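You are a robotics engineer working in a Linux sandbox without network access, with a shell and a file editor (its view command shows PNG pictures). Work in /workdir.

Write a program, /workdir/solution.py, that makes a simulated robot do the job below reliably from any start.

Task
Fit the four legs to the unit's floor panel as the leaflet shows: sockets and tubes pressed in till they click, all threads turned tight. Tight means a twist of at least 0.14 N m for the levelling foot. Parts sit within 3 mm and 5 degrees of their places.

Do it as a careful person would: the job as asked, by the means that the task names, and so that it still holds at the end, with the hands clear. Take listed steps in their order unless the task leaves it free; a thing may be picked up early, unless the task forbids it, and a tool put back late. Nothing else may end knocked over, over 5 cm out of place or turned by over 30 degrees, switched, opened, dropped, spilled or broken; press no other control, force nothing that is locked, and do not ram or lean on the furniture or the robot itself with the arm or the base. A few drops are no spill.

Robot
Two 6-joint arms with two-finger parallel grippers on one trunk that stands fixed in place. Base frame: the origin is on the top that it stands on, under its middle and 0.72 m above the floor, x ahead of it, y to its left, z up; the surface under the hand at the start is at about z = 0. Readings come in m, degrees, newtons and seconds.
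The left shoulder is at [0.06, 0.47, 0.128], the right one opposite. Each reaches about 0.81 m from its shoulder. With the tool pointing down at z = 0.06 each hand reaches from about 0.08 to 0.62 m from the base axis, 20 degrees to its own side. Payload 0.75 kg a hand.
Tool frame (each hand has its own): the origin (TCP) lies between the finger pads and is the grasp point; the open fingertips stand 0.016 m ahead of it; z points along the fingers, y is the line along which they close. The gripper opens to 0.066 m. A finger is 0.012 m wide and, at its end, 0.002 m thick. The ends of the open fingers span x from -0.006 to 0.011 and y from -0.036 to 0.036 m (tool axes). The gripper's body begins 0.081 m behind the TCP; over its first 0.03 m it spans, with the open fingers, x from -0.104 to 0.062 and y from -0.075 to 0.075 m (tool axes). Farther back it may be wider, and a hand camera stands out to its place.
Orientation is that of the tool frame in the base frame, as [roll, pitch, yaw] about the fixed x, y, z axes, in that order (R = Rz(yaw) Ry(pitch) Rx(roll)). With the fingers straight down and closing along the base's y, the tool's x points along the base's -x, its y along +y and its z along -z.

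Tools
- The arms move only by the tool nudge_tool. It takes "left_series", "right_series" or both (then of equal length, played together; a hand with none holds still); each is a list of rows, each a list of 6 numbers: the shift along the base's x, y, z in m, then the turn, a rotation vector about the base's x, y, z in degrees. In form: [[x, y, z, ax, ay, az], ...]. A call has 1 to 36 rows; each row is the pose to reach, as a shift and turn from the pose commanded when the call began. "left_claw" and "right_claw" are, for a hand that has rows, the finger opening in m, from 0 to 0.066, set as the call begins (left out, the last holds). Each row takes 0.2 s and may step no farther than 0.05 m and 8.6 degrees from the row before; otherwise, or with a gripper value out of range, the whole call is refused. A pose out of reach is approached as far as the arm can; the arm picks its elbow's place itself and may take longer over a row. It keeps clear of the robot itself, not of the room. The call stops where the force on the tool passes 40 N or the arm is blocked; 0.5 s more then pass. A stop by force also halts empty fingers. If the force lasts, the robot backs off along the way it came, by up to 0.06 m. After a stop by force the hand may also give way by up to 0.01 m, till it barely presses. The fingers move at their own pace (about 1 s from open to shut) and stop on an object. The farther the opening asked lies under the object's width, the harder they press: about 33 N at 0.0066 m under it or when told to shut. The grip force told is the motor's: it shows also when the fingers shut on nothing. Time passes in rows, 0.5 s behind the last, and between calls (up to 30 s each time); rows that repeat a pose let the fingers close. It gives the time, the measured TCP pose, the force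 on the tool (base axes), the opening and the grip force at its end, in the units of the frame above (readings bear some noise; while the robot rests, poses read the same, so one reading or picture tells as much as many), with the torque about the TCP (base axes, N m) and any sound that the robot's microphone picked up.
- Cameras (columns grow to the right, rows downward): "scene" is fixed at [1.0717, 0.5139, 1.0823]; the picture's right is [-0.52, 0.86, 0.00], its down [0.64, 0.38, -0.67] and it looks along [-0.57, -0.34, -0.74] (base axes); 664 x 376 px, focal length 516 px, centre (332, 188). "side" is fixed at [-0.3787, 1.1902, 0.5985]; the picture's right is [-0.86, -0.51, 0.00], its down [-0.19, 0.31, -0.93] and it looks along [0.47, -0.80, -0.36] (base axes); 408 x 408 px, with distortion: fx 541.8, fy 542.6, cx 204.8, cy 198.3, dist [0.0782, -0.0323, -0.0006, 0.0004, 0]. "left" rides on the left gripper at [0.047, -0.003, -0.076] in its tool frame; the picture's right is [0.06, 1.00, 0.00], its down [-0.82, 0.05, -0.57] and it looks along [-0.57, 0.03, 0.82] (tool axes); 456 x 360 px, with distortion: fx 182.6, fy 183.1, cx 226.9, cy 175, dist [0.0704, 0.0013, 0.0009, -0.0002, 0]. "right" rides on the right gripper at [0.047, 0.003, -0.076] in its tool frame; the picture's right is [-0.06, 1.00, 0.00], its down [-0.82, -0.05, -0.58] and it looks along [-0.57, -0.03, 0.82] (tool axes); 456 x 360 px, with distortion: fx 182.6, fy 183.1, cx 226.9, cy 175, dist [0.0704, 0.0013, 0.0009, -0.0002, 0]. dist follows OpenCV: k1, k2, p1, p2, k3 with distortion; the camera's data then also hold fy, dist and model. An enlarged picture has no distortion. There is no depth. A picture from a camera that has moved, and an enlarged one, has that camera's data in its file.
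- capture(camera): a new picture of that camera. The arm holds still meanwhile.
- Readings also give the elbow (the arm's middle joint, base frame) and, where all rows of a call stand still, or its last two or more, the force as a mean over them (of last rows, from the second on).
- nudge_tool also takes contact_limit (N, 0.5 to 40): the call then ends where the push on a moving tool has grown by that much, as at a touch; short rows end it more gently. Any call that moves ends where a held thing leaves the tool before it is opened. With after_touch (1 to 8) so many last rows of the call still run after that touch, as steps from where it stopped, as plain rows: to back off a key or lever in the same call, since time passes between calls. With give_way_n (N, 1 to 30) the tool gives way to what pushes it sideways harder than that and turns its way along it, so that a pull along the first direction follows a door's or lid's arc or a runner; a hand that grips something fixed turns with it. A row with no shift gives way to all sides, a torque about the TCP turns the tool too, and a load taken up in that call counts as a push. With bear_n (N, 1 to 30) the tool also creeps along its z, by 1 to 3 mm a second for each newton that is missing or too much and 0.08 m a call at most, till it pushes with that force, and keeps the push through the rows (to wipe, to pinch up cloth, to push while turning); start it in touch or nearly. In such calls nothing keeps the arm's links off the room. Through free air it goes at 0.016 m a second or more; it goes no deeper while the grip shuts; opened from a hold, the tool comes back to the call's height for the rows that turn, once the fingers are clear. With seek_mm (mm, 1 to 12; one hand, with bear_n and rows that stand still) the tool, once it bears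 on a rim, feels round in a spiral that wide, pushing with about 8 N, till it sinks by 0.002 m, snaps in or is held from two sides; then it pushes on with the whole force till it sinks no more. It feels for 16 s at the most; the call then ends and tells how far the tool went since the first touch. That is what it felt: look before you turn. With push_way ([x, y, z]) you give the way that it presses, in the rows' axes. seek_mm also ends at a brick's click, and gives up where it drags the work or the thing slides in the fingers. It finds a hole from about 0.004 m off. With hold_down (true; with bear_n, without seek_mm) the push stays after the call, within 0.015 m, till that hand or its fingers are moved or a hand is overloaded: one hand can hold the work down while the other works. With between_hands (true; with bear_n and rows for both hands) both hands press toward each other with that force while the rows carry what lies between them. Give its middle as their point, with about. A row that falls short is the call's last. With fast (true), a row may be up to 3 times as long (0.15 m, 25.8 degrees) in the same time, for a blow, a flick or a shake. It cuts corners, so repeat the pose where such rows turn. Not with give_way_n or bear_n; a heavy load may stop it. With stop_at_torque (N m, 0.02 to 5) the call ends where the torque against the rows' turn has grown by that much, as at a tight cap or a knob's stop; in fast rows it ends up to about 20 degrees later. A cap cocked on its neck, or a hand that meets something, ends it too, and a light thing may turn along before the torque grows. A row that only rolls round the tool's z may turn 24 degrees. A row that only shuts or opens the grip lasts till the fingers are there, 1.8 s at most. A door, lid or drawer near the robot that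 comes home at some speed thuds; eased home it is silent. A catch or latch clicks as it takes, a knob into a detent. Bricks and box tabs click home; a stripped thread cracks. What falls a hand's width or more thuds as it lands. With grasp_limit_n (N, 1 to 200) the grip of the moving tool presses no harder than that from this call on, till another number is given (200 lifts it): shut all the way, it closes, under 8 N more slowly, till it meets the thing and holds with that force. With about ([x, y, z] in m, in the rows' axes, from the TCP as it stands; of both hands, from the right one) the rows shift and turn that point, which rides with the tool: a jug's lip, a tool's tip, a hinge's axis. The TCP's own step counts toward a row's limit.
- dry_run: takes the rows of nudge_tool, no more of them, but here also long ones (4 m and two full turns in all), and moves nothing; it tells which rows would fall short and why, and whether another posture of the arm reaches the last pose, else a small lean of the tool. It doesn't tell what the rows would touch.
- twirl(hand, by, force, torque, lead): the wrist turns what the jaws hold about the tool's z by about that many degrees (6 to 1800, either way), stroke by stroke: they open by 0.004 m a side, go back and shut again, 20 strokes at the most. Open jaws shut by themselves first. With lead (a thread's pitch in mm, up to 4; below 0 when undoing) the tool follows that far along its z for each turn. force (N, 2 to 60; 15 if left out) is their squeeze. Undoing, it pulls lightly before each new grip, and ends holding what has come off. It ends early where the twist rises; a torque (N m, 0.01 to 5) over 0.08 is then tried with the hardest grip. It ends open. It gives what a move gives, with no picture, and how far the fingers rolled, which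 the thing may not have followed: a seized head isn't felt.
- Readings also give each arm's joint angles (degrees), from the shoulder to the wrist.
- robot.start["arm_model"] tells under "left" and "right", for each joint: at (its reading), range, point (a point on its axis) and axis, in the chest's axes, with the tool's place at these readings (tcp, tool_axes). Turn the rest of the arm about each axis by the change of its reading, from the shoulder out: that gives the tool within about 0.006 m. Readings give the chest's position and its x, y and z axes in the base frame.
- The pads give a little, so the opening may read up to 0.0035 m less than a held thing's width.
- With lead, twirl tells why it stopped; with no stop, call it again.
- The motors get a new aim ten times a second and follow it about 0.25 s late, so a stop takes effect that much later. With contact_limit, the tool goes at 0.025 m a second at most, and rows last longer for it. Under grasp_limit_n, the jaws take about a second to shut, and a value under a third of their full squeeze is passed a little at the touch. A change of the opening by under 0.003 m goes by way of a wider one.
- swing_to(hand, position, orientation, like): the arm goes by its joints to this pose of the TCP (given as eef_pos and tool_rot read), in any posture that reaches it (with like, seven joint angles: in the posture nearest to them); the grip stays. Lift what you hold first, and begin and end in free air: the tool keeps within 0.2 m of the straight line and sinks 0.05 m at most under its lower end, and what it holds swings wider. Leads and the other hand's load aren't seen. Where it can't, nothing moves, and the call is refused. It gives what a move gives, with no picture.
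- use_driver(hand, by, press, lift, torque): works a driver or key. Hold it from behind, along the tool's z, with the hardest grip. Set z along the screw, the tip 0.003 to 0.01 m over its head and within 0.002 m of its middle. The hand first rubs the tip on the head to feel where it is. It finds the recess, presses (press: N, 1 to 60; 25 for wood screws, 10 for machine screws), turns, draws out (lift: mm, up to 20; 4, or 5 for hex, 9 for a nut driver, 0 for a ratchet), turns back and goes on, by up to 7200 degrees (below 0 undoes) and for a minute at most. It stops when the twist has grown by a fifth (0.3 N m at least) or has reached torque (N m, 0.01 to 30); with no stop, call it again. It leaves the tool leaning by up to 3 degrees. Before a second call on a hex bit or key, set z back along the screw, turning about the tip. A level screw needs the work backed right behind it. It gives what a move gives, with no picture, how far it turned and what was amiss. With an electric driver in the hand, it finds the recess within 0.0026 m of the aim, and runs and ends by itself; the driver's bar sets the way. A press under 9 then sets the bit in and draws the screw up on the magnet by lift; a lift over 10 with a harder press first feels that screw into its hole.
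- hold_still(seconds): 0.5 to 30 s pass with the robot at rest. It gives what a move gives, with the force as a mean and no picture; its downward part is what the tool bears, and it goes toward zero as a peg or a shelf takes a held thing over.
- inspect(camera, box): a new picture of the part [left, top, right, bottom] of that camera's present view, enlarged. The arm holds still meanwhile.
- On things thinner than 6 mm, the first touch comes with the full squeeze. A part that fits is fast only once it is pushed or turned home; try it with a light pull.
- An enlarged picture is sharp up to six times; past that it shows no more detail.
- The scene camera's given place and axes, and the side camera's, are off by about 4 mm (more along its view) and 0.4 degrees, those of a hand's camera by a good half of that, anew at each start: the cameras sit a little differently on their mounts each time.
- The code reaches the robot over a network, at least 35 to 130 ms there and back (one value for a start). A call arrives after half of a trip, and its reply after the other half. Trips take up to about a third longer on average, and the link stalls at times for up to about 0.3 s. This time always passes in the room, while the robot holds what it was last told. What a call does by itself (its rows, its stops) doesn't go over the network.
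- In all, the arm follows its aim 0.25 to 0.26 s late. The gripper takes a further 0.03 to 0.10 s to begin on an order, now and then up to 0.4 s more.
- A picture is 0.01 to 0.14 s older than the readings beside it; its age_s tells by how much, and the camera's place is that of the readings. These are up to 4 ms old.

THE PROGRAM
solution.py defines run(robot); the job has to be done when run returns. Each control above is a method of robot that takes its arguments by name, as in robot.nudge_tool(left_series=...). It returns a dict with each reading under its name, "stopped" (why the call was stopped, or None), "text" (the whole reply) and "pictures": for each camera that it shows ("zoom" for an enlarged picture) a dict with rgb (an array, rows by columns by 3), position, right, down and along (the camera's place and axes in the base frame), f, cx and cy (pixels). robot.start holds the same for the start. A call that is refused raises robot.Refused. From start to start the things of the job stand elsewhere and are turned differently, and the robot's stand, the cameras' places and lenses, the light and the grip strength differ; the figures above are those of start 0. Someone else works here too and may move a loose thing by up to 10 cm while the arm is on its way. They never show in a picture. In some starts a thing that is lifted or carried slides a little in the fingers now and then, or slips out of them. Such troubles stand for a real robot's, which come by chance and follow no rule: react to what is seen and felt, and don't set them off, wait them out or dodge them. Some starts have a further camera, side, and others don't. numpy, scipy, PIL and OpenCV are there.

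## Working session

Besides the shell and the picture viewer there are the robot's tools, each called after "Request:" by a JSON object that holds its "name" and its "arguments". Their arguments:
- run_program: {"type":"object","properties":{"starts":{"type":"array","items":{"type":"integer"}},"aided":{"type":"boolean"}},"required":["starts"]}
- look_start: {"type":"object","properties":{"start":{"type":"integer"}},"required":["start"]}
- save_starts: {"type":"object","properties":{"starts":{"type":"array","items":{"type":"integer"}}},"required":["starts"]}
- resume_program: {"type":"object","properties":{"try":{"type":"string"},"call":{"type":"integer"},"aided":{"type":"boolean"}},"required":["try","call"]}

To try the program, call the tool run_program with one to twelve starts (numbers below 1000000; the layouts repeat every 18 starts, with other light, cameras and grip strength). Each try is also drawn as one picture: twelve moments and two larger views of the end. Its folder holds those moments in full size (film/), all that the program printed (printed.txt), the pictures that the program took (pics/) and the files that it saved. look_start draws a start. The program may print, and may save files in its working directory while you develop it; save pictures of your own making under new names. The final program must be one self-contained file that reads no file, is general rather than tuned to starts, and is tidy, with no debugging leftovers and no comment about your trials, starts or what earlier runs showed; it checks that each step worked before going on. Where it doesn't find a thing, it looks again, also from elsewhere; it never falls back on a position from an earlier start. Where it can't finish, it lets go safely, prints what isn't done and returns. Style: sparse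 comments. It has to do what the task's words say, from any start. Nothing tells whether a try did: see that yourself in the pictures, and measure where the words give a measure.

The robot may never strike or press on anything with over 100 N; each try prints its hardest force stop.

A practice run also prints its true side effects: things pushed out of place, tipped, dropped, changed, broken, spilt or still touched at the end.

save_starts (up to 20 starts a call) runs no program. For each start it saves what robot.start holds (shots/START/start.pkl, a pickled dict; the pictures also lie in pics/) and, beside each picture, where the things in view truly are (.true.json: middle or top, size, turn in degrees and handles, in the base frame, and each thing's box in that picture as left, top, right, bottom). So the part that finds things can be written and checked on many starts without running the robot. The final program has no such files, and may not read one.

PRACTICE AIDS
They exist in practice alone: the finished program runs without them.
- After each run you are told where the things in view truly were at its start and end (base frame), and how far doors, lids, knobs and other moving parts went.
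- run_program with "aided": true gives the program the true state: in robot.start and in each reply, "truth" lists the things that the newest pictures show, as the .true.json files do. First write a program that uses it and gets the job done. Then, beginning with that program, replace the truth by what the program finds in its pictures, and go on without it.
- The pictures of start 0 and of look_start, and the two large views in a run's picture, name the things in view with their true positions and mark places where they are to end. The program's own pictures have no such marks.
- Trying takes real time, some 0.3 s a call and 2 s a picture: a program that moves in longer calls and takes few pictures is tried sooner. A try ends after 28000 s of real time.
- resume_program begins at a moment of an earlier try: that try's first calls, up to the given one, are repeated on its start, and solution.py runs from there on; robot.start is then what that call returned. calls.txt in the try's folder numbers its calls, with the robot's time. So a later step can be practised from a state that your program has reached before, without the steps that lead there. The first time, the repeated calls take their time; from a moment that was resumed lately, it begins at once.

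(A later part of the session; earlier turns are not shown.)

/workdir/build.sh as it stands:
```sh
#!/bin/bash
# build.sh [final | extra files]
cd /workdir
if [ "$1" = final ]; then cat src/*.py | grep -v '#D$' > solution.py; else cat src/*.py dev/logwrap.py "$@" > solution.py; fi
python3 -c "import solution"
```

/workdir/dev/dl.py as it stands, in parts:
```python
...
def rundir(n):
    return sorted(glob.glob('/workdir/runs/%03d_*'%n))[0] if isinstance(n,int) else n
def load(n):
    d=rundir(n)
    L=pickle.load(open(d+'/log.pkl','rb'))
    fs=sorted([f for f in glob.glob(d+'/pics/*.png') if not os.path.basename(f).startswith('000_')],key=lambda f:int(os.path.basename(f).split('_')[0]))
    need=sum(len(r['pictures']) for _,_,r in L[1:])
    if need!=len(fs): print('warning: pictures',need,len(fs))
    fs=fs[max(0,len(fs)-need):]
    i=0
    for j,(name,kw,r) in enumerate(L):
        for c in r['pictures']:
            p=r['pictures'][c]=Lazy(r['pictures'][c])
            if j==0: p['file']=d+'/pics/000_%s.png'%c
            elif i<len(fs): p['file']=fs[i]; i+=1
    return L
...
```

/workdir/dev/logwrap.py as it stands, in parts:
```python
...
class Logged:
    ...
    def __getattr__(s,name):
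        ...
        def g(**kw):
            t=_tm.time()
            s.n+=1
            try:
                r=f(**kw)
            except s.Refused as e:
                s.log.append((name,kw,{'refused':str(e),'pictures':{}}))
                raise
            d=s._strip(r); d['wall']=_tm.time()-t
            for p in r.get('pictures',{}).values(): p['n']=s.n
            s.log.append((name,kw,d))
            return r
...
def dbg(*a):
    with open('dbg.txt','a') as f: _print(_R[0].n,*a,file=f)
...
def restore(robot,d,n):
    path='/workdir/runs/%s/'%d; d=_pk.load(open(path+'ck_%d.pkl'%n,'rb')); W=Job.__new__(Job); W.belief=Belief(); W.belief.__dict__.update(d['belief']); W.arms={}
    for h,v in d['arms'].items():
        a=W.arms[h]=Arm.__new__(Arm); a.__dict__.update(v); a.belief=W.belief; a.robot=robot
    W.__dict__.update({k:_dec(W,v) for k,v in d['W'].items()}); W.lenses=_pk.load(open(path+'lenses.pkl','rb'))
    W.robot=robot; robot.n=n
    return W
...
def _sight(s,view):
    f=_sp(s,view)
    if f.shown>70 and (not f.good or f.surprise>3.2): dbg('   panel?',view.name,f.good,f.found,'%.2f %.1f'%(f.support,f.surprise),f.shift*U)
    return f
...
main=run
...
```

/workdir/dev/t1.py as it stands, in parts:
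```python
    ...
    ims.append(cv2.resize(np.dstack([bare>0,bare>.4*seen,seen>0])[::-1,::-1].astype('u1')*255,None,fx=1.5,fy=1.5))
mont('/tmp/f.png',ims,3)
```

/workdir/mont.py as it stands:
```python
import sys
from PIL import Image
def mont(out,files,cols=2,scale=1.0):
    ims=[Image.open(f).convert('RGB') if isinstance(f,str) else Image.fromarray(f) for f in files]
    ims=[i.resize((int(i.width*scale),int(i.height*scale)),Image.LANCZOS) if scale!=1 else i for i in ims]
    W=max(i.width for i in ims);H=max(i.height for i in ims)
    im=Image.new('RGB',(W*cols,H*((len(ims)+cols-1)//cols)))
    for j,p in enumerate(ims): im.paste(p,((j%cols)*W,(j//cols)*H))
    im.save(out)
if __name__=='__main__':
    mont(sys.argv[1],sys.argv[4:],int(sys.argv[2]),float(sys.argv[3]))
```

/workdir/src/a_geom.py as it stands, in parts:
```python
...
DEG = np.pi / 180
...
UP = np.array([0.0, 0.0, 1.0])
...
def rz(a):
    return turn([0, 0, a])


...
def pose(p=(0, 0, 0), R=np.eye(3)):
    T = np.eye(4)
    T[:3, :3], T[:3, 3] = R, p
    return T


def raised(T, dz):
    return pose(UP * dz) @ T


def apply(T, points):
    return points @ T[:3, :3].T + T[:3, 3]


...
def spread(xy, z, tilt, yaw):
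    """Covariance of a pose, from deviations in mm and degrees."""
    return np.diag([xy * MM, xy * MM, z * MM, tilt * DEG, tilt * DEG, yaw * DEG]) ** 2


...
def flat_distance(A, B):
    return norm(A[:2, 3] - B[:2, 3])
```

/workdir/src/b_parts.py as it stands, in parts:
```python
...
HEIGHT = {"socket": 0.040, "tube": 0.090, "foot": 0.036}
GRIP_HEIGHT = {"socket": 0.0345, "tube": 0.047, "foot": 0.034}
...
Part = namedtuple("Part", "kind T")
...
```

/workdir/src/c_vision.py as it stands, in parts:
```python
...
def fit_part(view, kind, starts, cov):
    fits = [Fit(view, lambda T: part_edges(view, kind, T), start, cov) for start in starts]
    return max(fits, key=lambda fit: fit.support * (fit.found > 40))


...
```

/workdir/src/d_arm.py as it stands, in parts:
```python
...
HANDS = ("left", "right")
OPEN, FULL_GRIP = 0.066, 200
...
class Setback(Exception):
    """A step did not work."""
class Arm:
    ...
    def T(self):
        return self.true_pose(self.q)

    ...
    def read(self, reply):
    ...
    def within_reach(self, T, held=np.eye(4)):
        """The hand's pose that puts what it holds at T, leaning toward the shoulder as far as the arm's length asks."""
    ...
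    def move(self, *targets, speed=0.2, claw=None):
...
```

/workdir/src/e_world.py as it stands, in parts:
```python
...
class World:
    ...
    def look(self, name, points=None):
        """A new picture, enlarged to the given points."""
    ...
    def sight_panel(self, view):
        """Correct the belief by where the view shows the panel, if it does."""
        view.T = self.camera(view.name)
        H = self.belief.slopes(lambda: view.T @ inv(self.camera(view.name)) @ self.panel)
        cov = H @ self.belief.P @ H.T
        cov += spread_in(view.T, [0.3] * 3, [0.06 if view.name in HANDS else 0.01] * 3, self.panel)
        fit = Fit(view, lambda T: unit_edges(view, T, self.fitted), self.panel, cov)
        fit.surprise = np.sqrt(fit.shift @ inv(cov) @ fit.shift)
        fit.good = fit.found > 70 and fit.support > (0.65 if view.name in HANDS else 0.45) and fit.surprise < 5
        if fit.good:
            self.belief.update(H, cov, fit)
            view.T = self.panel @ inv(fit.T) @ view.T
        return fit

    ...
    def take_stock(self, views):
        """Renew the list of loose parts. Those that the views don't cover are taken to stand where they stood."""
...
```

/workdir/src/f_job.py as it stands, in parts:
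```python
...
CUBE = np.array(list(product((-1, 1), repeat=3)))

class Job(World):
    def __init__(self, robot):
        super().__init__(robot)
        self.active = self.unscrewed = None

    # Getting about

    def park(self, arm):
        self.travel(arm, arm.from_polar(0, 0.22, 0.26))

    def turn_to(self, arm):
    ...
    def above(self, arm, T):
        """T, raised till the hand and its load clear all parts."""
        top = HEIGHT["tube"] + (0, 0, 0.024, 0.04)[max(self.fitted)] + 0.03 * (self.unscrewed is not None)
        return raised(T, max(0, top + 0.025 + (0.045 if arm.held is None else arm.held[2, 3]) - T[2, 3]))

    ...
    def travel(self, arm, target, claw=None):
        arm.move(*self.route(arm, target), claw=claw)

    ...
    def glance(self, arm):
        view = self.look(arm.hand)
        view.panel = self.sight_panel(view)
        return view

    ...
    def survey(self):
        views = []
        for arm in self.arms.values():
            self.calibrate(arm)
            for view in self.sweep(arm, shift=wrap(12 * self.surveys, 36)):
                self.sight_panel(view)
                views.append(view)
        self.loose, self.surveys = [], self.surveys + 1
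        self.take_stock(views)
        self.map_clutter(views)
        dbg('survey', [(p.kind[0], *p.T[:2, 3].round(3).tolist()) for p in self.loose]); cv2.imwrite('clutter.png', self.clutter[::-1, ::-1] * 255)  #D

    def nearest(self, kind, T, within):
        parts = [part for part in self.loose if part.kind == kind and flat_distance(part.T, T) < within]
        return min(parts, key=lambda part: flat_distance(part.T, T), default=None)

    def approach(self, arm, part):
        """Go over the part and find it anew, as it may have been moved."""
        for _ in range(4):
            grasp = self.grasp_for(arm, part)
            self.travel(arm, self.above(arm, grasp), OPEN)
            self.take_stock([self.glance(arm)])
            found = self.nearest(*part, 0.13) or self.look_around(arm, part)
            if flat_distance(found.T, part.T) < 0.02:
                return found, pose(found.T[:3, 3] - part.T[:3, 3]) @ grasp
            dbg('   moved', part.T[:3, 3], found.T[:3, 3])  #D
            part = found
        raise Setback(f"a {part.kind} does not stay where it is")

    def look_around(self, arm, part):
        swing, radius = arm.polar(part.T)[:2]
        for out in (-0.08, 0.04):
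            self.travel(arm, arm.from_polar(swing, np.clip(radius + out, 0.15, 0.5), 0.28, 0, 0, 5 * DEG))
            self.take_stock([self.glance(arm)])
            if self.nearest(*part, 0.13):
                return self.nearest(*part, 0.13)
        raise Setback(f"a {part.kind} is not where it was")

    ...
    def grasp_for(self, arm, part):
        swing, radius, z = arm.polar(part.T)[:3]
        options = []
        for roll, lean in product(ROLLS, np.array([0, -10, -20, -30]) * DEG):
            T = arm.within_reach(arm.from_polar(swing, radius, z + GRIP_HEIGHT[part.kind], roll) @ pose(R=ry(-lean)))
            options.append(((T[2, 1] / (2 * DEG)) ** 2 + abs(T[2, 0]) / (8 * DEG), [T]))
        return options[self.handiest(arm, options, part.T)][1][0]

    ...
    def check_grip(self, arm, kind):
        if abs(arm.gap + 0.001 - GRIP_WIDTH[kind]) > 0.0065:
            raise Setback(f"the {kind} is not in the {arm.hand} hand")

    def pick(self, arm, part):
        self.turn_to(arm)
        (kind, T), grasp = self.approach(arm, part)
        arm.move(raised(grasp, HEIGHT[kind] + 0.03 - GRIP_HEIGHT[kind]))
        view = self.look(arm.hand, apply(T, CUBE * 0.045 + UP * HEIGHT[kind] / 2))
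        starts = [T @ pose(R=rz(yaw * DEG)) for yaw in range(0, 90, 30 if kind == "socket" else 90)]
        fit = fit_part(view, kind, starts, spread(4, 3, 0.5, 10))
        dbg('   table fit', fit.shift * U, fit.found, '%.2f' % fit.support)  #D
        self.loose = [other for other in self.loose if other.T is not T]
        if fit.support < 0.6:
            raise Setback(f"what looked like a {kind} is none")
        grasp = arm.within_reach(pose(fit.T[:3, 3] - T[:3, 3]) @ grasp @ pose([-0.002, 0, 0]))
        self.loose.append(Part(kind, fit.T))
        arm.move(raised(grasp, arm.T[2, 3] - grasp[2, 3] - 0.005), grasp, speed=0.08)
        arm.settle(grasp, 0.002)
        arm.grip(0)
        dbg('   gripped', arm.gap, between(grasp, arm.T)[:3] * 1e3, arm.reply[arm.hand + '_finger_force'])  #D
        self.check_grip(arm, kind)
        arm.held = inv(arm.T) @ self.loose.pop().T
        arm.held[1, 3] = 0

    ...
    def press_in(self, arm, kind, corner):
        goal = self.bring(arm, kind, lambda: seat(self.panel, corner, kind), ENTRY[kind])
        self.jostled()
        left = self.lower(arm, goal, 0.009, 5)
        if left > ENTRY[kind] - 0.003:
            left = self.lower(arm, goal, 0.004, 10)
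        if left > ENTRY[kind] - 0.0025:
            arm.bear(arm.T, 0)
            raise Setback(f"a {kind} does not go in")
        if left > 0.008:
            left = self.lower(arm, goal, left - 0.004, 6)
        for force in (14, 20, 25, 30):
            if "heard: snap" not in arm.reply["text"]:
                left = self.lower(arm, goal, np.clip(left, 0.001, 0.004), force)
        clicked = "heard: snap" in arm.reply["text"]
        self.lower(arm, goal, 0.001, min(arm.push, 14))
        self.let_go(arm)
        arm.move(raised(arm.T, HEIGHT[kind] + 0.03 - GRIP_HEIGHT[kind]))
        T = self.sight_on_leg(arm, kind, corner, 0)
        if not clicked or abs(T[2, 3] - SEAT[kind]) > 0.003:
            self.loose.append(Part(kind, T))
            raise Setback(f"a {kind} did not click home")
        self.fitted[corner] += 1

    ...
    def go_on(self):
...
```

Request:
{"name": "run_program", "arguments": {"starts": [17,0], "aided": true}}

```text
start 17: the program ran to its end; ended at 238 s after 143 calls; force stops 0; side effects: leg socket2 is still touched; picture: runs/012_start17/film.png
truly, at the start (base frame, m): unit floor panel middle [0.315, -0.01, 0.009], turned -90.0 degrees; leg socket middle [0.387, 0.296, 0.02], turned -161.0 degrees; leg tube middle [0.496, 0.375, 0.045], turned -131.0 degrees; levelling foot middle [0.17, 0.256, 0.018], turned -18.0 degrees; leg socket middle [0.313, -0.364, 0.02], turned -73.0 degrees; leg tube middle [0.457, -0.284, 0.045], turned -69.0 degrees; levelling foot middle [0.216, -0.374, 0.018], turned -76.0 degrees; leg socket middle [0.395, 0.403, 0.02], turned 108.0 degrees; leg tube middle [0.265, 0.417, 0.045], turned 60.0 degrees; levelling foot middle [0.285, 0.267, 0.018], turned 47.0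 degrees; leg socket middle [0.17, -0.281, 0.02], turned 94.0 degrees; leg tube middle [0.42, -0.387, 0.045], turned -111.0 degrees; levelling foot middle [0.291, -0.274, 0.018], turned 40.0 degrees; leaflet middle [0.616, -0.062, 0.092], turned -91.0 degrees; spoon rest middle [0.327, -0.488, 0.025], turned 0.0 degrees; spoon rest middle [0.419, -0.488, 0.025], turned 0.0 degrees
truly, at the end (base frame, m): unit floor panel middle [0.315, -0.01, 0.009], turned -90.0 degrees; leg socket middle [0.235, 0.13, 0.028], turned 180.0 degrees; leg tube middle [0.496, 0.375, 0.045], turned -131.0 degrees; levelling foot middle [0.17, 0.256, 0.018], turned -18.0 degrees; leg socket middle [0.235, -0.15, 0.028], turned 0.0 degrees; leg tube middle [0.457, -0.284, 0.045], turned -69.0 degrees; levelling foot middle [0.216, -0.374, 0.018], turned -76.0 degrees; leg socket middle [0.274, 0.469, 0.248], turned 119.0 degrees; leg tube middle [0.265, 0.417, 0.045], turned 60.0 degrees; levelling foot middle [0.285, 0.267, 0.018], turned 47.0 degrees; leg socket middle [0.096, -0.223, 0.02], turned 99.0 degrees; leg tube middle [0.42, -0.387, 0.045], turned -111.0 degrees; levelling foot middle [0.291, -0.274, 0.018], turned 40.0 degrees; spoon rest middle [0.235, -0.488, 0.025], turned 0.0 degrees; spoon rest middle [0.327, -0.488, 0.025], turned 0.0 degrees; cross divider middle [0.315, -0.56, 0.027], turned 0.0 degrees
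[ WARN:0@148.709] global loadsave.cpp:1063 imwrite_ Unsupported depth image for selected encoder is fallbacked to CV_8U.
83 Setback: what looked like a socket is none
118 Setback: the panel is not where it was
126 Setback: the panel is not where it was
134 Setback: the panel is not where it was
142 Setback: the panel is not where it was
143 [1, 1, 0, 0]

start 0: the program ran to its end; ended at 238 s after 141 calls; force stops 0; side effects: leg socket0 is still touched; picture: runs/012_start0/film.png
truly, at the start (base frame, m): unit floor panel middle [0.252, 0.018, 0.009], turned 1.0 degrees; leg socket middle [0.203, 0.257, 0.02], turned -99.0 degrees; leg tube middle [0.465, 0.303, 0.045], turned 153.0 degrees; levelling foot middle [0.507, 0.379, 0.018], turned -89.0 degrees; leg socket middle [0.438, -0.362, 0.02], turned 176.0 degrees; leg tube middle [0.502, -0.279, 0.045], turned -42.0 degrees; levelling foot middle [0.36, -0.299, 0.018], turned 87.0 degrees; leg socket middle [0.23, 0.401, 0.02], turned 13.0 degrees; leg tube middle [0.321, 0.47, 0.045], turned 108.0 degrees; levelling foot middle [0.101, 0.209, 0.018], turned 120.0 degrees; leg socket middle [0.12, -0.211, 0.02], turned -134.0 degrees; leg tube middle [0.314, -0.196, 0.045], turned -166.0 degrees; levelling foot middle [0.241, -0.353, 0.018], turned -88.0 degrees; leaflet middle [0.608, 0.06, 0.092], turned -91.0 degrees; spoon rest middle [0.327, -0.438, 0.025], turned 0.0 degrees; spoon rest middle [0.235, -0.438, 0.025], turned 0.0 degrees
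truly, at the end (base frame, m): unit floor panel middle [0.252, 0.019, 0.009], turned 1.0 degrees; leg socket middle [0.281, 0.47, 0.246], turned -44.0 degrees; leg tube middle [0.465, 0.303, 0.045], turned 153.0 degrees; levelling foot middle [0.507, 0.379, 0.018], turned -89.0 degrees; leg socket middle [0.438, -0.362, 0.02], turned 176.0 degrees; leg tube middle [0.502, -0.279, 0.045], turned -42.0 degrees; levelling foot middle [0.36, -0.299, 0.018], turned 87.0 degrees; leg socket middle [0.11, 0.096, 0.028], turned 1.0 degrees; leg tube middle [0.321, 0.47, 0.045], turned 108.0 degrees; levelling foot middle [0.101, 0.209, 0.018], turned 120.0 degrees; leg socket middle [0.114, -0.064, 0.028], turned -179.0 degrees; leg tube middle [0.314, -0.196, 0.045], turned -166.0 degrees; levelling foot middle [0.241, -0.353, 0.018], turned -88.0 degrees; cross divider middle [0.315, -0.51, 0.027], turned 0.0 degrees; spoon rest middle [0.327, -0.438, 0.025], turned 0.0 degrees; spoon rest middle [0.235, -0.438, 0.025], turned 0.0 degrees
[ WARN:0@153.916] global loadsave.cpp:1063 imwrite_ Unsupported depth image for selected encoder is fallbacked to CV_8U.
116 Setback: the panel is not where it was
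124 Setback: the panel is not where it was
132 Setback: the panel is not where it was
140 Setback: the panel is not where it was
141 [0, 1, 1, 0]
```

```bash
cd /workdir; cut -c1-190 runs/012_start17/dbg.txt | head -58; cat > dev/pic.py <<'E'
from dl import *
# pic.py run cols scale n n n
L=load('/workdir/runs/'+sys.argv[1]); P={p['n']:p for _,_,r in L for p in r['pictures'].values() if 'n' in p}
ims=[]
for n in map(int,sys.argv[4:]):
    n=min(P,key=lambda k:abs(k-n+.1)); im=P[n]['rgb'].copy(); cv2.putText(im,str(n),(5,20),0,.6,(255,0,0),2); ims.append(im)
mont('/tmp/f.png',ims,int(sys.argv[2]),float(sys.argv[3]))
E
cd dev; python3 pic.py 012_start17 3 1 81 83 112
```

```text
57 survey [('s', 0.388, 0.296), ('t', 0.46, -0.28), ('f', 0.288, 0.268), ('s', 0.32, -0.36), ('f', 0.296, -0.272), ('t', 0.496, 0.376), ('t', 0.268, 0.416), ('f', 0.22, -0.372), ('f', 0.172,
57 CK socket [ 0.32 -0.36] right 1 right t=103 wall=149
58    option 0 cost 0.00 polar [22.98  0.28  0.03 -0.    0.    0.  ]
62    table fit [-1.64 -1.78 -0.04 -0.15 -0.03 16.61] 294 0.98
64    gripped 0.0416 [ 0.39 -1.02 -1.4 ] 27.6
65    option 0 cost 0.03 polar [61.03  0.37  0.04 35.29 -0.18  0.21]
67    held fit [ 1.83  0.38 33.56] [ 0.24 -0.23] [-0.37 -0.08 -0.45 -0.06  0.21  0.02] 161 1.00 0.0416
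69    settle [-0.88 -0.9  -0.22]
70    near [-0.1   0.39  0.4   0.12 -0.05 -0.04]
71    lower 5 [-0.18 -0.52  5.62 -0.22 -0.    0.25] [0.2, 0.2, 9.4] 0.0416 []
72    lower 14 [-0.01  0.24  1.44  0.18 -0.1  -0.05] [0.7, 0.0, 18.5] 0.0416 []
73    lower 20 [ 0.05  0.26 -2.68 -0.02  0.1   0.04] [2.4, 4.1, 19.9] 0.0416 ['heard: snap']
74    lower 14 [ 0.02  0.2  -2.77  0.12  0.05  0.02] [1.7, 2.4, 21.4] 0.0416 []
78    on leg True [-0.05  0.33 -0.24 -0.2   0.02 -0.07] 301 0.98
78 CK socket [ 0.18 -0.28] right 2 right t=150 wall=217
79    option 0 cost 0.00 polar [58.64  0.22  0.03 -0.    0.    0.  ]
83    table fit [0. 0. 0. 0. 0. 0.] 0 0.00
83 !! Setback: what looked like a socket is none
83 CK socket [0.39 0.3 ] left 0 left t=156 wall=227
85    option 0 cost 0.00 polar [-27.93   0.37   0.03  -0.     0.     0.  ]
89    table fit [-2.42  0.83 -0.28  0.57  0.23 19.45] 232 1.00
91    gripped 0.0408 [-0.31 -1.64 -1.73] 27.8
92    option 0 cost 0.01 polar [-61.99   0.39   0.04  14.61  -0.3   -0.46]
94    held fit [ 2.13 -0.16 33.08] [-0.01 -0.17] [ 0.07 -0.31 -0.3  -0.43 -0.07 -1.01] 125 1.00 0.0408
96    near [-0.58  0.49 -0.62  0.1   0.06 -0.08]
97    lower 5 [-0.78  1.21  4.35 -0.04 -0.02  0.17] [-2.8, 4.3, 12.8] 0.0408 []
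98    lower 14 [-0.33  0.48 -0.39  0.16  0.19  0.07] [-1.7, 3.5, 18.7] 0.0408 ['heard: snap']
99    lower 14 [-0.28  0.42 -0.43  0.14  0.16  0.07] [-0.8, 0.6, 25.1] 0.0408 []
103    on leg True [ 0.02 -0.11 -0.28  0.24  0.04 -0.05] 233 1.00
103 CK socket [0.4 0.4] left 3 left t=190 wall=285
104    option 0 cost 0.00 polar [-10.96   0.35   0.03  -0.     0.     0.  ]
108    table fit [ -2.06   0.15  -0.18   0.72   0.19 -11.93] 223 0.93
110    gripped 0.0418 [-0.07 -0.19 -1.14] 27.8
111    option 0 cost 0.14 polar [-44.85   0.48   0.04  15.99  -0.74  -0.16]
113    held fit [ 1.99 -0.01 33.46] [ 0.21 -0.56] [-0.17  0.08 -0.09 -0.25 -0.04 -0.07] 144 1.00 0.0418
118 !! Setback: the panel is not where it was
119    option 0 cost 0.14 polar [-44.82   0.48   0.04  15.99  -0.59   0.05]
121    held fit [ 1.98 -0.01 33.6 ] [ 0.21 -0.54] [ 0.    0.   -0.14 -0.02  0.01 -0.03] 144 1.00 0.0418
126 !! Setback: the panel is not where it was
127    option 0 cost 0.14 polar [-44.82   0.48   0.04  16.01  -0.57   0.05]
129    held fit [ 1.99 -0.03 33.6 ] [ 0.17 -0.49] [-0.01 -0.02  0.   -0.02  0.05  0.03] 142 0.99 0.0418
134 !! Setback: the panel is not where it was
135    option 0 cost 0.14 polar [-44.82   0.48   0.04  15.98  -0.52   0.03]
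137    held fit [ 1.98 -0.01 33.64] [ 0.14 -0.5 ] [ 0.01  0.02 -0.04  0.02  0.02 -0.  ] 143 0.99 0.0418
142 !! Setback: the panel is not where it was
143 !! [1, 1, 0, 0]
143 END wall=381Traceback (most recent call last):
  File "/workdir/dev/pic.py", line 6, in <module>
    n=min(P,key=lambda k:abs(k-n+.1)); im=P[n]['rgb'].copy(); cv2.putText(im,str(n),(5,20),0,.6,(255,0,0),2); ims.append(im)
ValueError: min() iterable argument is empty
```

View /tmp/f.png

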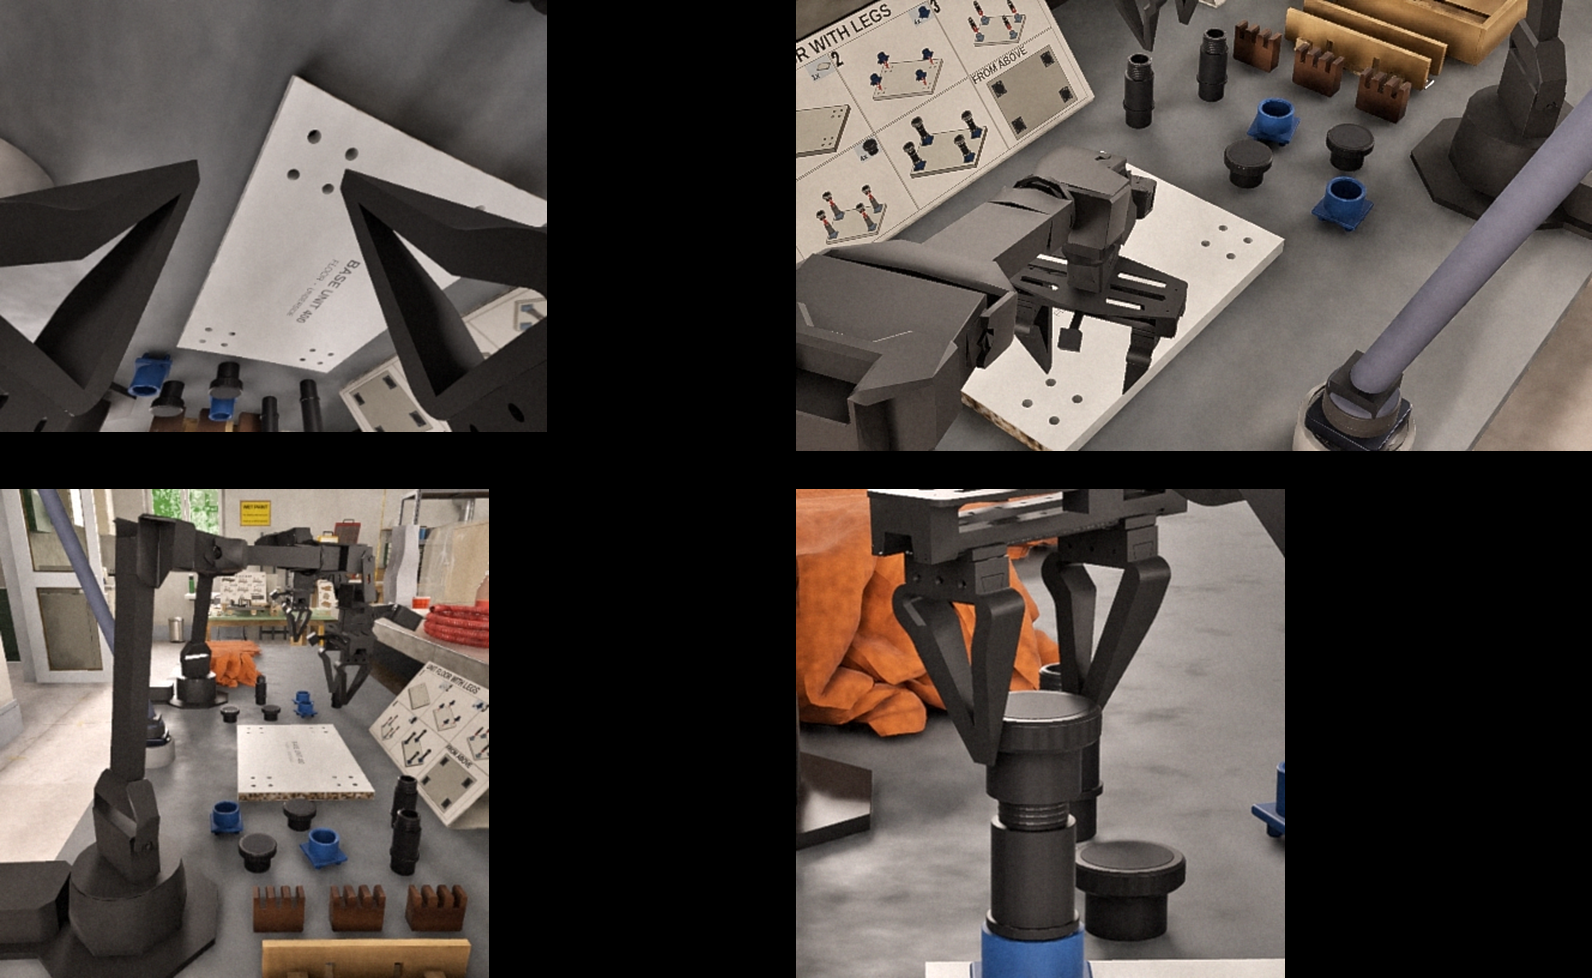

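```bash
cd /workdir; sed -i "s/for p in r.get('pictures',{}).values(): p\['n'\]=s.n/d['n']=s.n/" dev/logwrap.py; sed -i "s/P={p\['n'\]:p for _,_,r in L for p in r\['pictures'\].values() if 'n' in p}/P={r.get('n',i):p for i,(_,_,r) in enumerate(L) for p in r['pictures'].values()}/" dev/pic.py; cd dev; python3 pic.py 012_start17 3 1 81 83 113 67 94 78
```

```text
(no output)
```

View /tmp/f.png

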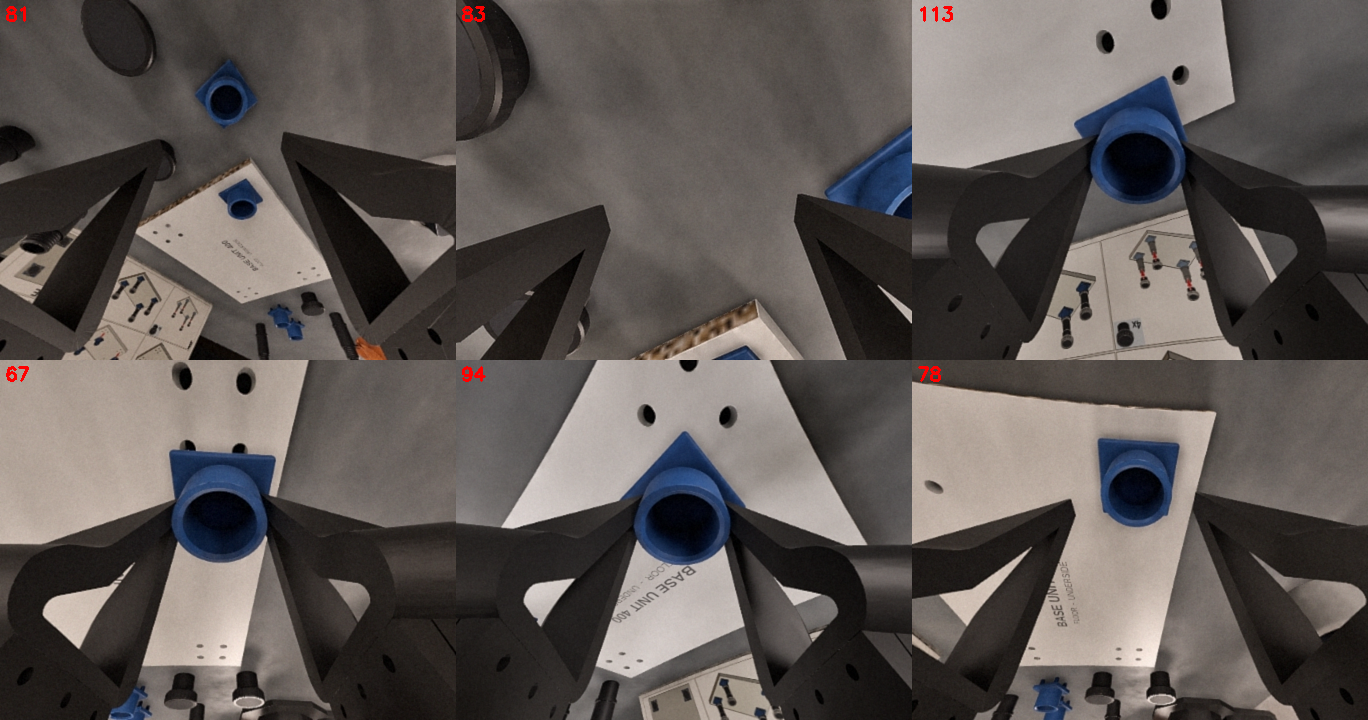

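```bash
cd /workdir; python3 - <<'E'
s=open('src/e_world.py').read()
s=s.replace('''        fit.good = fit.found > 70 and fit.support > (0.65 if view.name in HANDS else 0.45) and fit.surprise < 5
''','''        needed = 0.85 if fit.found < 70 else 0.65 if view.name in HANDS else 0.45
        fit.good = fit.found > 25 and fit.support > needed and fit.surprise < 5
''')
open('src/e_world.py','w').write(s)
s=open('src/f_job.py').read()
a=s.index('    def approach'); b=s.index('    def look_around')
s=s[:a]+'''    def forget(self, part):
        self.loose = [other for other in self.loose if other is not part]

    def approach(self, arm, part):
        """Come down over the part, following it if it has been moved; gives it as seen from there, and the grasp."""
        for _ in range(4):
            kind, expected = part
            grasp = self.grasp_for(arm, part)
            self.travel(arm, self.above(arm, grasp), OPEN)
            self.take_stock([self.glance(arm)])
            part = self.nearest(*part, 0.13) or self.look_around(arm, part)
            if flat_distance(part.T, expected) > 0.02:
                dbg('   moved', expected[:3, 3], part.T[:3, 3])  #D
                continue
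            arm.move(pose((part.T - expected)[:3, 3] + UP * hover(kind)) @ grasp)
            view = self.look(arm.hand, apply(part.T, CUBE * 0.045 + UP * HEIGHT[kind] / 2))
            starts = [part.T @ pose(R=rz(yaw * DEG)) for yaw in range(0, 90, 30 if kind == "socket" else 90)]
            fit = fit_part(view, kind, starts, spread(4, 3, 0.5, 10))
            dbg('   table fit', fit.shift * U, fit.found, '%.2f' % fit.support)  #D
            if fit.support > 0.6:
                self.forget(part)
                return Part(kind, fit.T), arm.within_reach(pose((fit.T - expected)[:3, 3]) @ grasp @ pose([-0.002, 0, 0]))
        self.forget(part)
        raise Setback(f"what looked like a {part.kind} is none")

'''+s[b:]
a=s.index("        (kind, T), grasp = self.approach"); b=s.index("        arm.move(raised(grasp, arm.T[2, 3]")
s=s[:a]+'''        part, grasp = self.approach(arm, part)
        self.loose.append(part)
'''+s[b:]
s=s.replace('''        self.check_grip(arm, kind)
        arm.held = inv(arm.T) @ self.loose.pop().T''','''        self.check_grip(arm, part.kind)
        arm.held = inv(arm.T) @ self.loose.pop().T''')
s=s.replace('arm.move(raised(arm.T, HEIGHT[kind] + 0.03 - GRIP_HEIGHT[kind]))','arm.move(raised(arm.T, hover(kind)))')
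s=s.replace('''

class Job(World):''','''

def hover(kind):
    return HEIGHT[kind] + 0.03 - GRIP_HEIGHT[kind]


class Job(World):''')
s=s.replace("self.clutter[::-1, ::-1] * 255)","(self.clutter[::-1, ::-1] * 255).astype('u1'))")
open('src/f_job.py','w').write(s)
E
sed -i 's/if f.shown>70 and/if f.shown>25 and/' dev/logwrap.py
cat > res.sh <<'E'
#!/bin/bash
echo "def main(robot): restore(robot,'$1',$2).go_on()" > /tmp/res.py; /workdir/build.sh /tmp/res.py
E
chmod +x res.sh; ./res.sh 012_start17 78; sed -n 76,80p runs/012_start17/calls.txt | cut -c1-100
```

```text
76 148.1 s nudge_tool
77 150.0 s nudge_tool
78 150.1 s capture
79 150.5 s dry_run
80 153.8 s nudge_tool
```

Request:
{"name": "resume_program", "arguments": {"try": "012_start17", "call": 78, "aided": true}}

```text
start 17: the program ran to its end; ended at 948 s after 415 calls; force stops 0; side effects: none; picture: runs/013_start17/film.png
truly, at the start (base frame, m): unit floor panel middle [0.315, -0.01, 0.009], turned -90.0 degrees; leg socket middle [0.387, 0.296, 0.02], turned -161.0 degrees; leg tube middle [0.496, 0.375, 0.045], turned -131.0 degrees; levelling foot middle [0.17, 0.256, 0.018], turned -18.0 degrees; leg socket middle [0.313, -0.364, 0.02], turned -73.0 degrees; leg tube middle [0.457, -0.284, 0.045], turned -69.0 degrees; levelling foot middle [0.216, -0.374, 0.018], turned -76.0 degrees; leg socket middle [0.395, 0.403, 0.02], turned 108.0 degrees; leg tube middle [0.265, 0.417, 0.045], turned 60.0 degrees; levelling foot middle [0.285, 0.267, 0.018], turned 47.0 degrees; leg socket middle [0.17, -0.281, 0.02], turned 94.0 degrees; leg tube middle [0.42, -0.387, 0.045], turned -111.0 degrees; levelling foot middle [0.291, -0.274, 0.018], turned 40.0 degrees; leaflet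 middle [0.616, -0.062, 0.092], turned -91.0 degrees; spoon rest middle [0.327, -0.488, 0.025], turned 0.0 degrees; spoon rest middle [0.419, -0.488, 0.025], turned 0.0 degrees
truly, at the end (base frame, m): unit floor panel middle [0.315, -0.01, 0.009], turned -91.0 degrees; leg socket middle [0.236, 0.13, 0.028], turned 179.0 degrees; leg tube middle [0.236, 0.13, 0.069], turned -175.0 degrees; levelling foot middle [0.236, 0.13, 0.113], turned -16.0 degrees; leg socket middle [0.234, -0.15, 0.028], turned -1.0 degrees; leg tube middle [0.394, -0.151, 0.069], turned -53.0 degrees; levelling foot middle [0.234, -0.149, 0.112], turned -83.0 degrees; leg socket middle [0.396, 0.129, 0.028], turned 89.0 degrees; leg tube middle [0.396, 0.129, 0.069], turned 13.0 degrees; levelling foot middle [0.396, 0.129, 0.113], turned 43.0 degrees; leg socket middle [0.394, -0.151, 0.028], turned 89.0 degrees; leg tube middle [0.234, -0.15, 0.069], turned -69.0 degrees; levelling foot middle [0.394, -0.151, 0.112], turned 38.0 degrees; spoon rest middle [0.235, -0.488, 0.025], turned 0.0 degrees; spoon rest middle [0.327, -0.488, 0.025], turned 0.0 degrees; cross divider middle [0.315, -0.56, 0.027], turned 0.0 degrees
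493 [3, 3, 3, 3]
```

```bash
cd /workdir; grep -E "CK|panel\?|moved|END|!!" runs/013_start17/dbg.txt | cut -c1-150; awk '/CK foot/{n++} n==1||n==4' runs/013_start17/dbg.txt | cut -c1-175; awk '/CK tube/{n++} n==2' runs/013_start17/dbg.txt | cut -c1-150
```

```text
78 CK socket [ 0.18 -0.28] right 2 right t=150 wall=0
86    moved [ 0.18 -0.28  0.  ] [ 0.1  -0.22  0.  ]
107 CK socket [0.39 0.3 ] left 0 left t=192 wall=73
129 CK socket [0.4 0.4] left 3 left t=229 wall=138
132    panel? left False 25 0.93 0.9 [-0.97  0.29  0.74 -0.09  0.02 -0.04]
149 CK tube [0.27 0.42] left 3 left t=262 wall=193
171 CK tube [ 0.42 -0.38] right 1 right t=298 wall=257
193 CK tube [0.5  0.38] left 0 left t=336 wall=320
213 CK tube [ 0.46 -0.28] right 2 right t=370 wall=379
233 CK foot [0.17 0.26] left 0 left t=404 wall=435
296 CK foot [ 0.22 -0.37] right 1 right t=534 wall=667
361 CK foot [ 0.3  -0.27] right 2 right t=668 wall=901
427 CK foot [0.29 0.27] left 3 left t=803 wall=1140
493 !! [3, 3, 3, 3]
493 END wall=1400
233 CK foot [0.17 0.26] left 0 left t=404 wall=435
235    option 0 cost 0.00 polar [-62.37   0.24   0.03  -0.     0.     0.  ]
239    table fit [ 1.59  1.55  0.59  0.7   0.01 -2.24] 165 0.89
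241    gripped 0.0535 [ 0.36  0.79 -0.76] 27.4
242    option 0 cost 0.00 polar [-62.21   0.38   0.13   2.43  -0.28  -0.28]
244    held fit [ 2.06 -0.32 33.13] [-1.33  0.02] [-0.68  0.53  0.1   0.76  0.8   0.2 ] 113 1.00 0.0535
246    settle [-1.19  0.54 -0.25]
247    near [-0.5   0.13  0.34  0.05  0.04 -0.07]
248    lower 1 [-0.12  0.4  12.63  0.23  0.12 -0.01] [-0.1, -0.1, 6.6] 0.0535 []
253    on leg True [-0.15 -0.83 12.24 -1.17  0.17  0.16] 115 0.80
256    stroke 299 True [0.04 0.28 0.2 ] [-0.15  0.11 -2.11] [0.6, -1.6, 1.2] [0.15, 0.16, 0.09] 0.0535 []
259    on leg True [ 0.16 -0.85  9.83 -0.77 -0.03  0.1 ] 104 0.78
262    stroke 299 True [ 0.   -0.05  0.39] [ 0.95 -0.17 -1.72] [1.8, -2.4, 3.2] [0.36, -0.02, 0.12] 0.054 []
265    on leg True [-0.07 -1.72  7.42 -0.89  0.13 -0.11] 98 0.74
268    stroke 299 True [-0.33  0.22  0.34] [ 0.22  0.41 -1.6 ] [-1.1, 0.7, -0.7] [0.15, 0.12, 0.14] 0.0537 []
271    on leg True [-0.28 -1.76  4.98 -0.87  0.06  0.19] 104 0.78
274    stroke 300 True [-0.11  0.42 -0.26] [ 0.06  0.67 -2.23] [-0.9, 0.5, -0.3] [0.06, -0.11, 0.09] 0.0532 []
277    on leg True [-0.12 -1.59  2.5  -0.59 -0.1   0.05] 103 0.77
280    stroke 245 False [ 0.03 -0.04  0.38] [ 0.34  0.69 -1.07] [-1.8, 1.7, -0.1] [-0.15, 0.01, -0.31] 0.0532 ['stopped in row 18 (left hand): the torque grew by the amount']
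284    on leg True [-0.57 -0.18 -0.55  0.8   1.35  0.14] 144 0.87
286    settle [0.93 0.82 1.12]
289    stroke 5 False [ 0.67 -0.36  1.12] [ 0.82 -0.63  1.15] [-1.1, 2.5, -0.1] [-0.22, -0.04, -0.08] 0.0535 ['stopped in row 8 (left hand): the torque grew by the amount ']
296    on leg True [-0.42 -0.68  0.29 -0.66 -0.58 -0.01] 156 0.86
427 CK foot [0.29 0.27] left 3 left t=803 wall=1140
430    option 0 cost 0.00 polar [-41.52   0.3    0.03  -0.     0.     0.  ]
434    table fit [ 0.89  0.18 -0.01  0.31 -0.07  3.19] 165 0.89
436    gripped 0.0535 [ 0.41 -1.34  0.1 ] 27.6
437    option 0 cost 0.00 polar [-44.94   0.48   0.13   0.46  -0.39  -0.28]
439    held fit [ 4.42 -0.16 33.74] [-1.88  0.36] [-0.94  0.7   0.34  0.57  1.67 -0.07] 116 0.99 0.0535
441    near [-0.24 -0.46 -1.04  0.22  0.32 -0.07]
442    lower 1 [-0.77  0.19 12.26  0.18  0.16 -0.12] [3.5, -3.1, 2.0] 0.0535 []
447    on leg True [-0.06 -0.49 12.01 -0.82  0.02 -0.08] 125 0.87
450    stroke 299 True [0.07 0.19 3.71] [ 0.72 -0.14  1.87] [-2.1, 0.4, -0.5] [-0.05, -0.03, 0.09] 0.0537 []
453    on leg True [ 0.46 -0.62  9.59 -0.41 -0.06 -0.36] 122 0.88
456    stroke 299 True [ 0.11 -1.21  4.23] [ 0.85 -1.36  2.62] [4.0, -4.7, 4.9] [0.09, 0.15, 0.12] 0.054 []
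459    on leg True [ 0.1  -1.18  7.28 -0.    0.04 -0.04] 118 0.86
462    stroke 299 True [ 0.31 -0.99  4.41] [ 0.95 -1.26  2.72] [2.8, -3.9, 2.4] [0.0, 0.1, 0.12] 0.0535 []
465    on leg True [ 0.5  -1.86  4.69  0.28 -0.   -0.  ] 115 0.85
468    stroke 299 True [ 0.   -0.62  3.  ] [ 0.51 -0.42  2.02] [2.6, -2.3, 4.0] [0.22, 0.16, 0.13] 0.0535 []
471    on leg True [ 0.53 -1.78  2.22  0.15  0.21 -0.11] 116 0.83
474    stroke 256 False [ 0.05 -0.84  3.11] [2.01 1.   2.25] [1.5, -0.8, 0.7] [-0.03, -0.08, -0.29] 0.0537 ['stopped in row 19 (left hand): the torque grew by the amount']
478    on leg True [-0.03 -1.53  0.05  1.12  0.13 -0.11] 165 0.92
480    settle [0.58 0.97 1.4 ]
481    settle [0.63 0.83 1.48]
482    settle [0.34 1.   2.42]
485    stroke 6 False [ 0.3  -1.6   0.48] [ 0.29 -1.33  0.21] [1.4, -1.5, 0.7] [0.1, -0.04, 0.11] 0.0532 ['stopped in row 9 (left hand): the torque grew by the amount ']
492    on leg True [ 0.04 -0.55 -0.41 -0.54  0.14 -0.11] 156 0.85
493 !! [3, 3, 3, 3]
493 END wall=1400
171 CK tube [ 0.42 -0.38] right 1 right t=298 wall=257
173    option 0 cost 0.02 polar [13.33  0.37  0.05  0.    0.    0.  ]
177    table fit [ 0.94 -1.28  0.   -0.01  0.07  3.18] 213 0.90
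179    gripped 0.0332 [ 0.86  1.06 -0.14] 28.3
180    option 0 cost 0.00 polar [60.82  0.37  0.07 -5.52  0.17 -0.09]
182    held fit [ 3.46  0.33 46.9 ] [-0.14  0.05] [-0.48 -0.12 -0.04  0.02  0.14 -0.56] 113 0.98 0.0332
184    settle [-0.18  1.04  0.1 ]
185    near [-0.52  0.3  -1.25  0.01 -0.07  0.5 ]
186    lower 5 [-0.52 -0.24 13.37 -0.25  0.14 -0.36] [0.7, 1.3, 3.3] 0.0332 []
187    lower 6 [-0.04 -0.44  1.   -0.22  0.02 -0.06] [1.2, 3.1, 5.8] 0.0332 []
188    lower 14 [ 0.48 -0.15 -0.03  0.06  0.11 -0.07] [0.9, 1.9, 21.0] 0.0332 ['heard: snap']
189    lower 14 [ 0.44 -0.22 -0.06  0.07  0.1  -0.07] [1.3, -0.8, 20.2] 0.0332 []
193    on leg True [ 0.29  0.97 -0.78  0.4  -0.08 -0.04] 177 0.93
```

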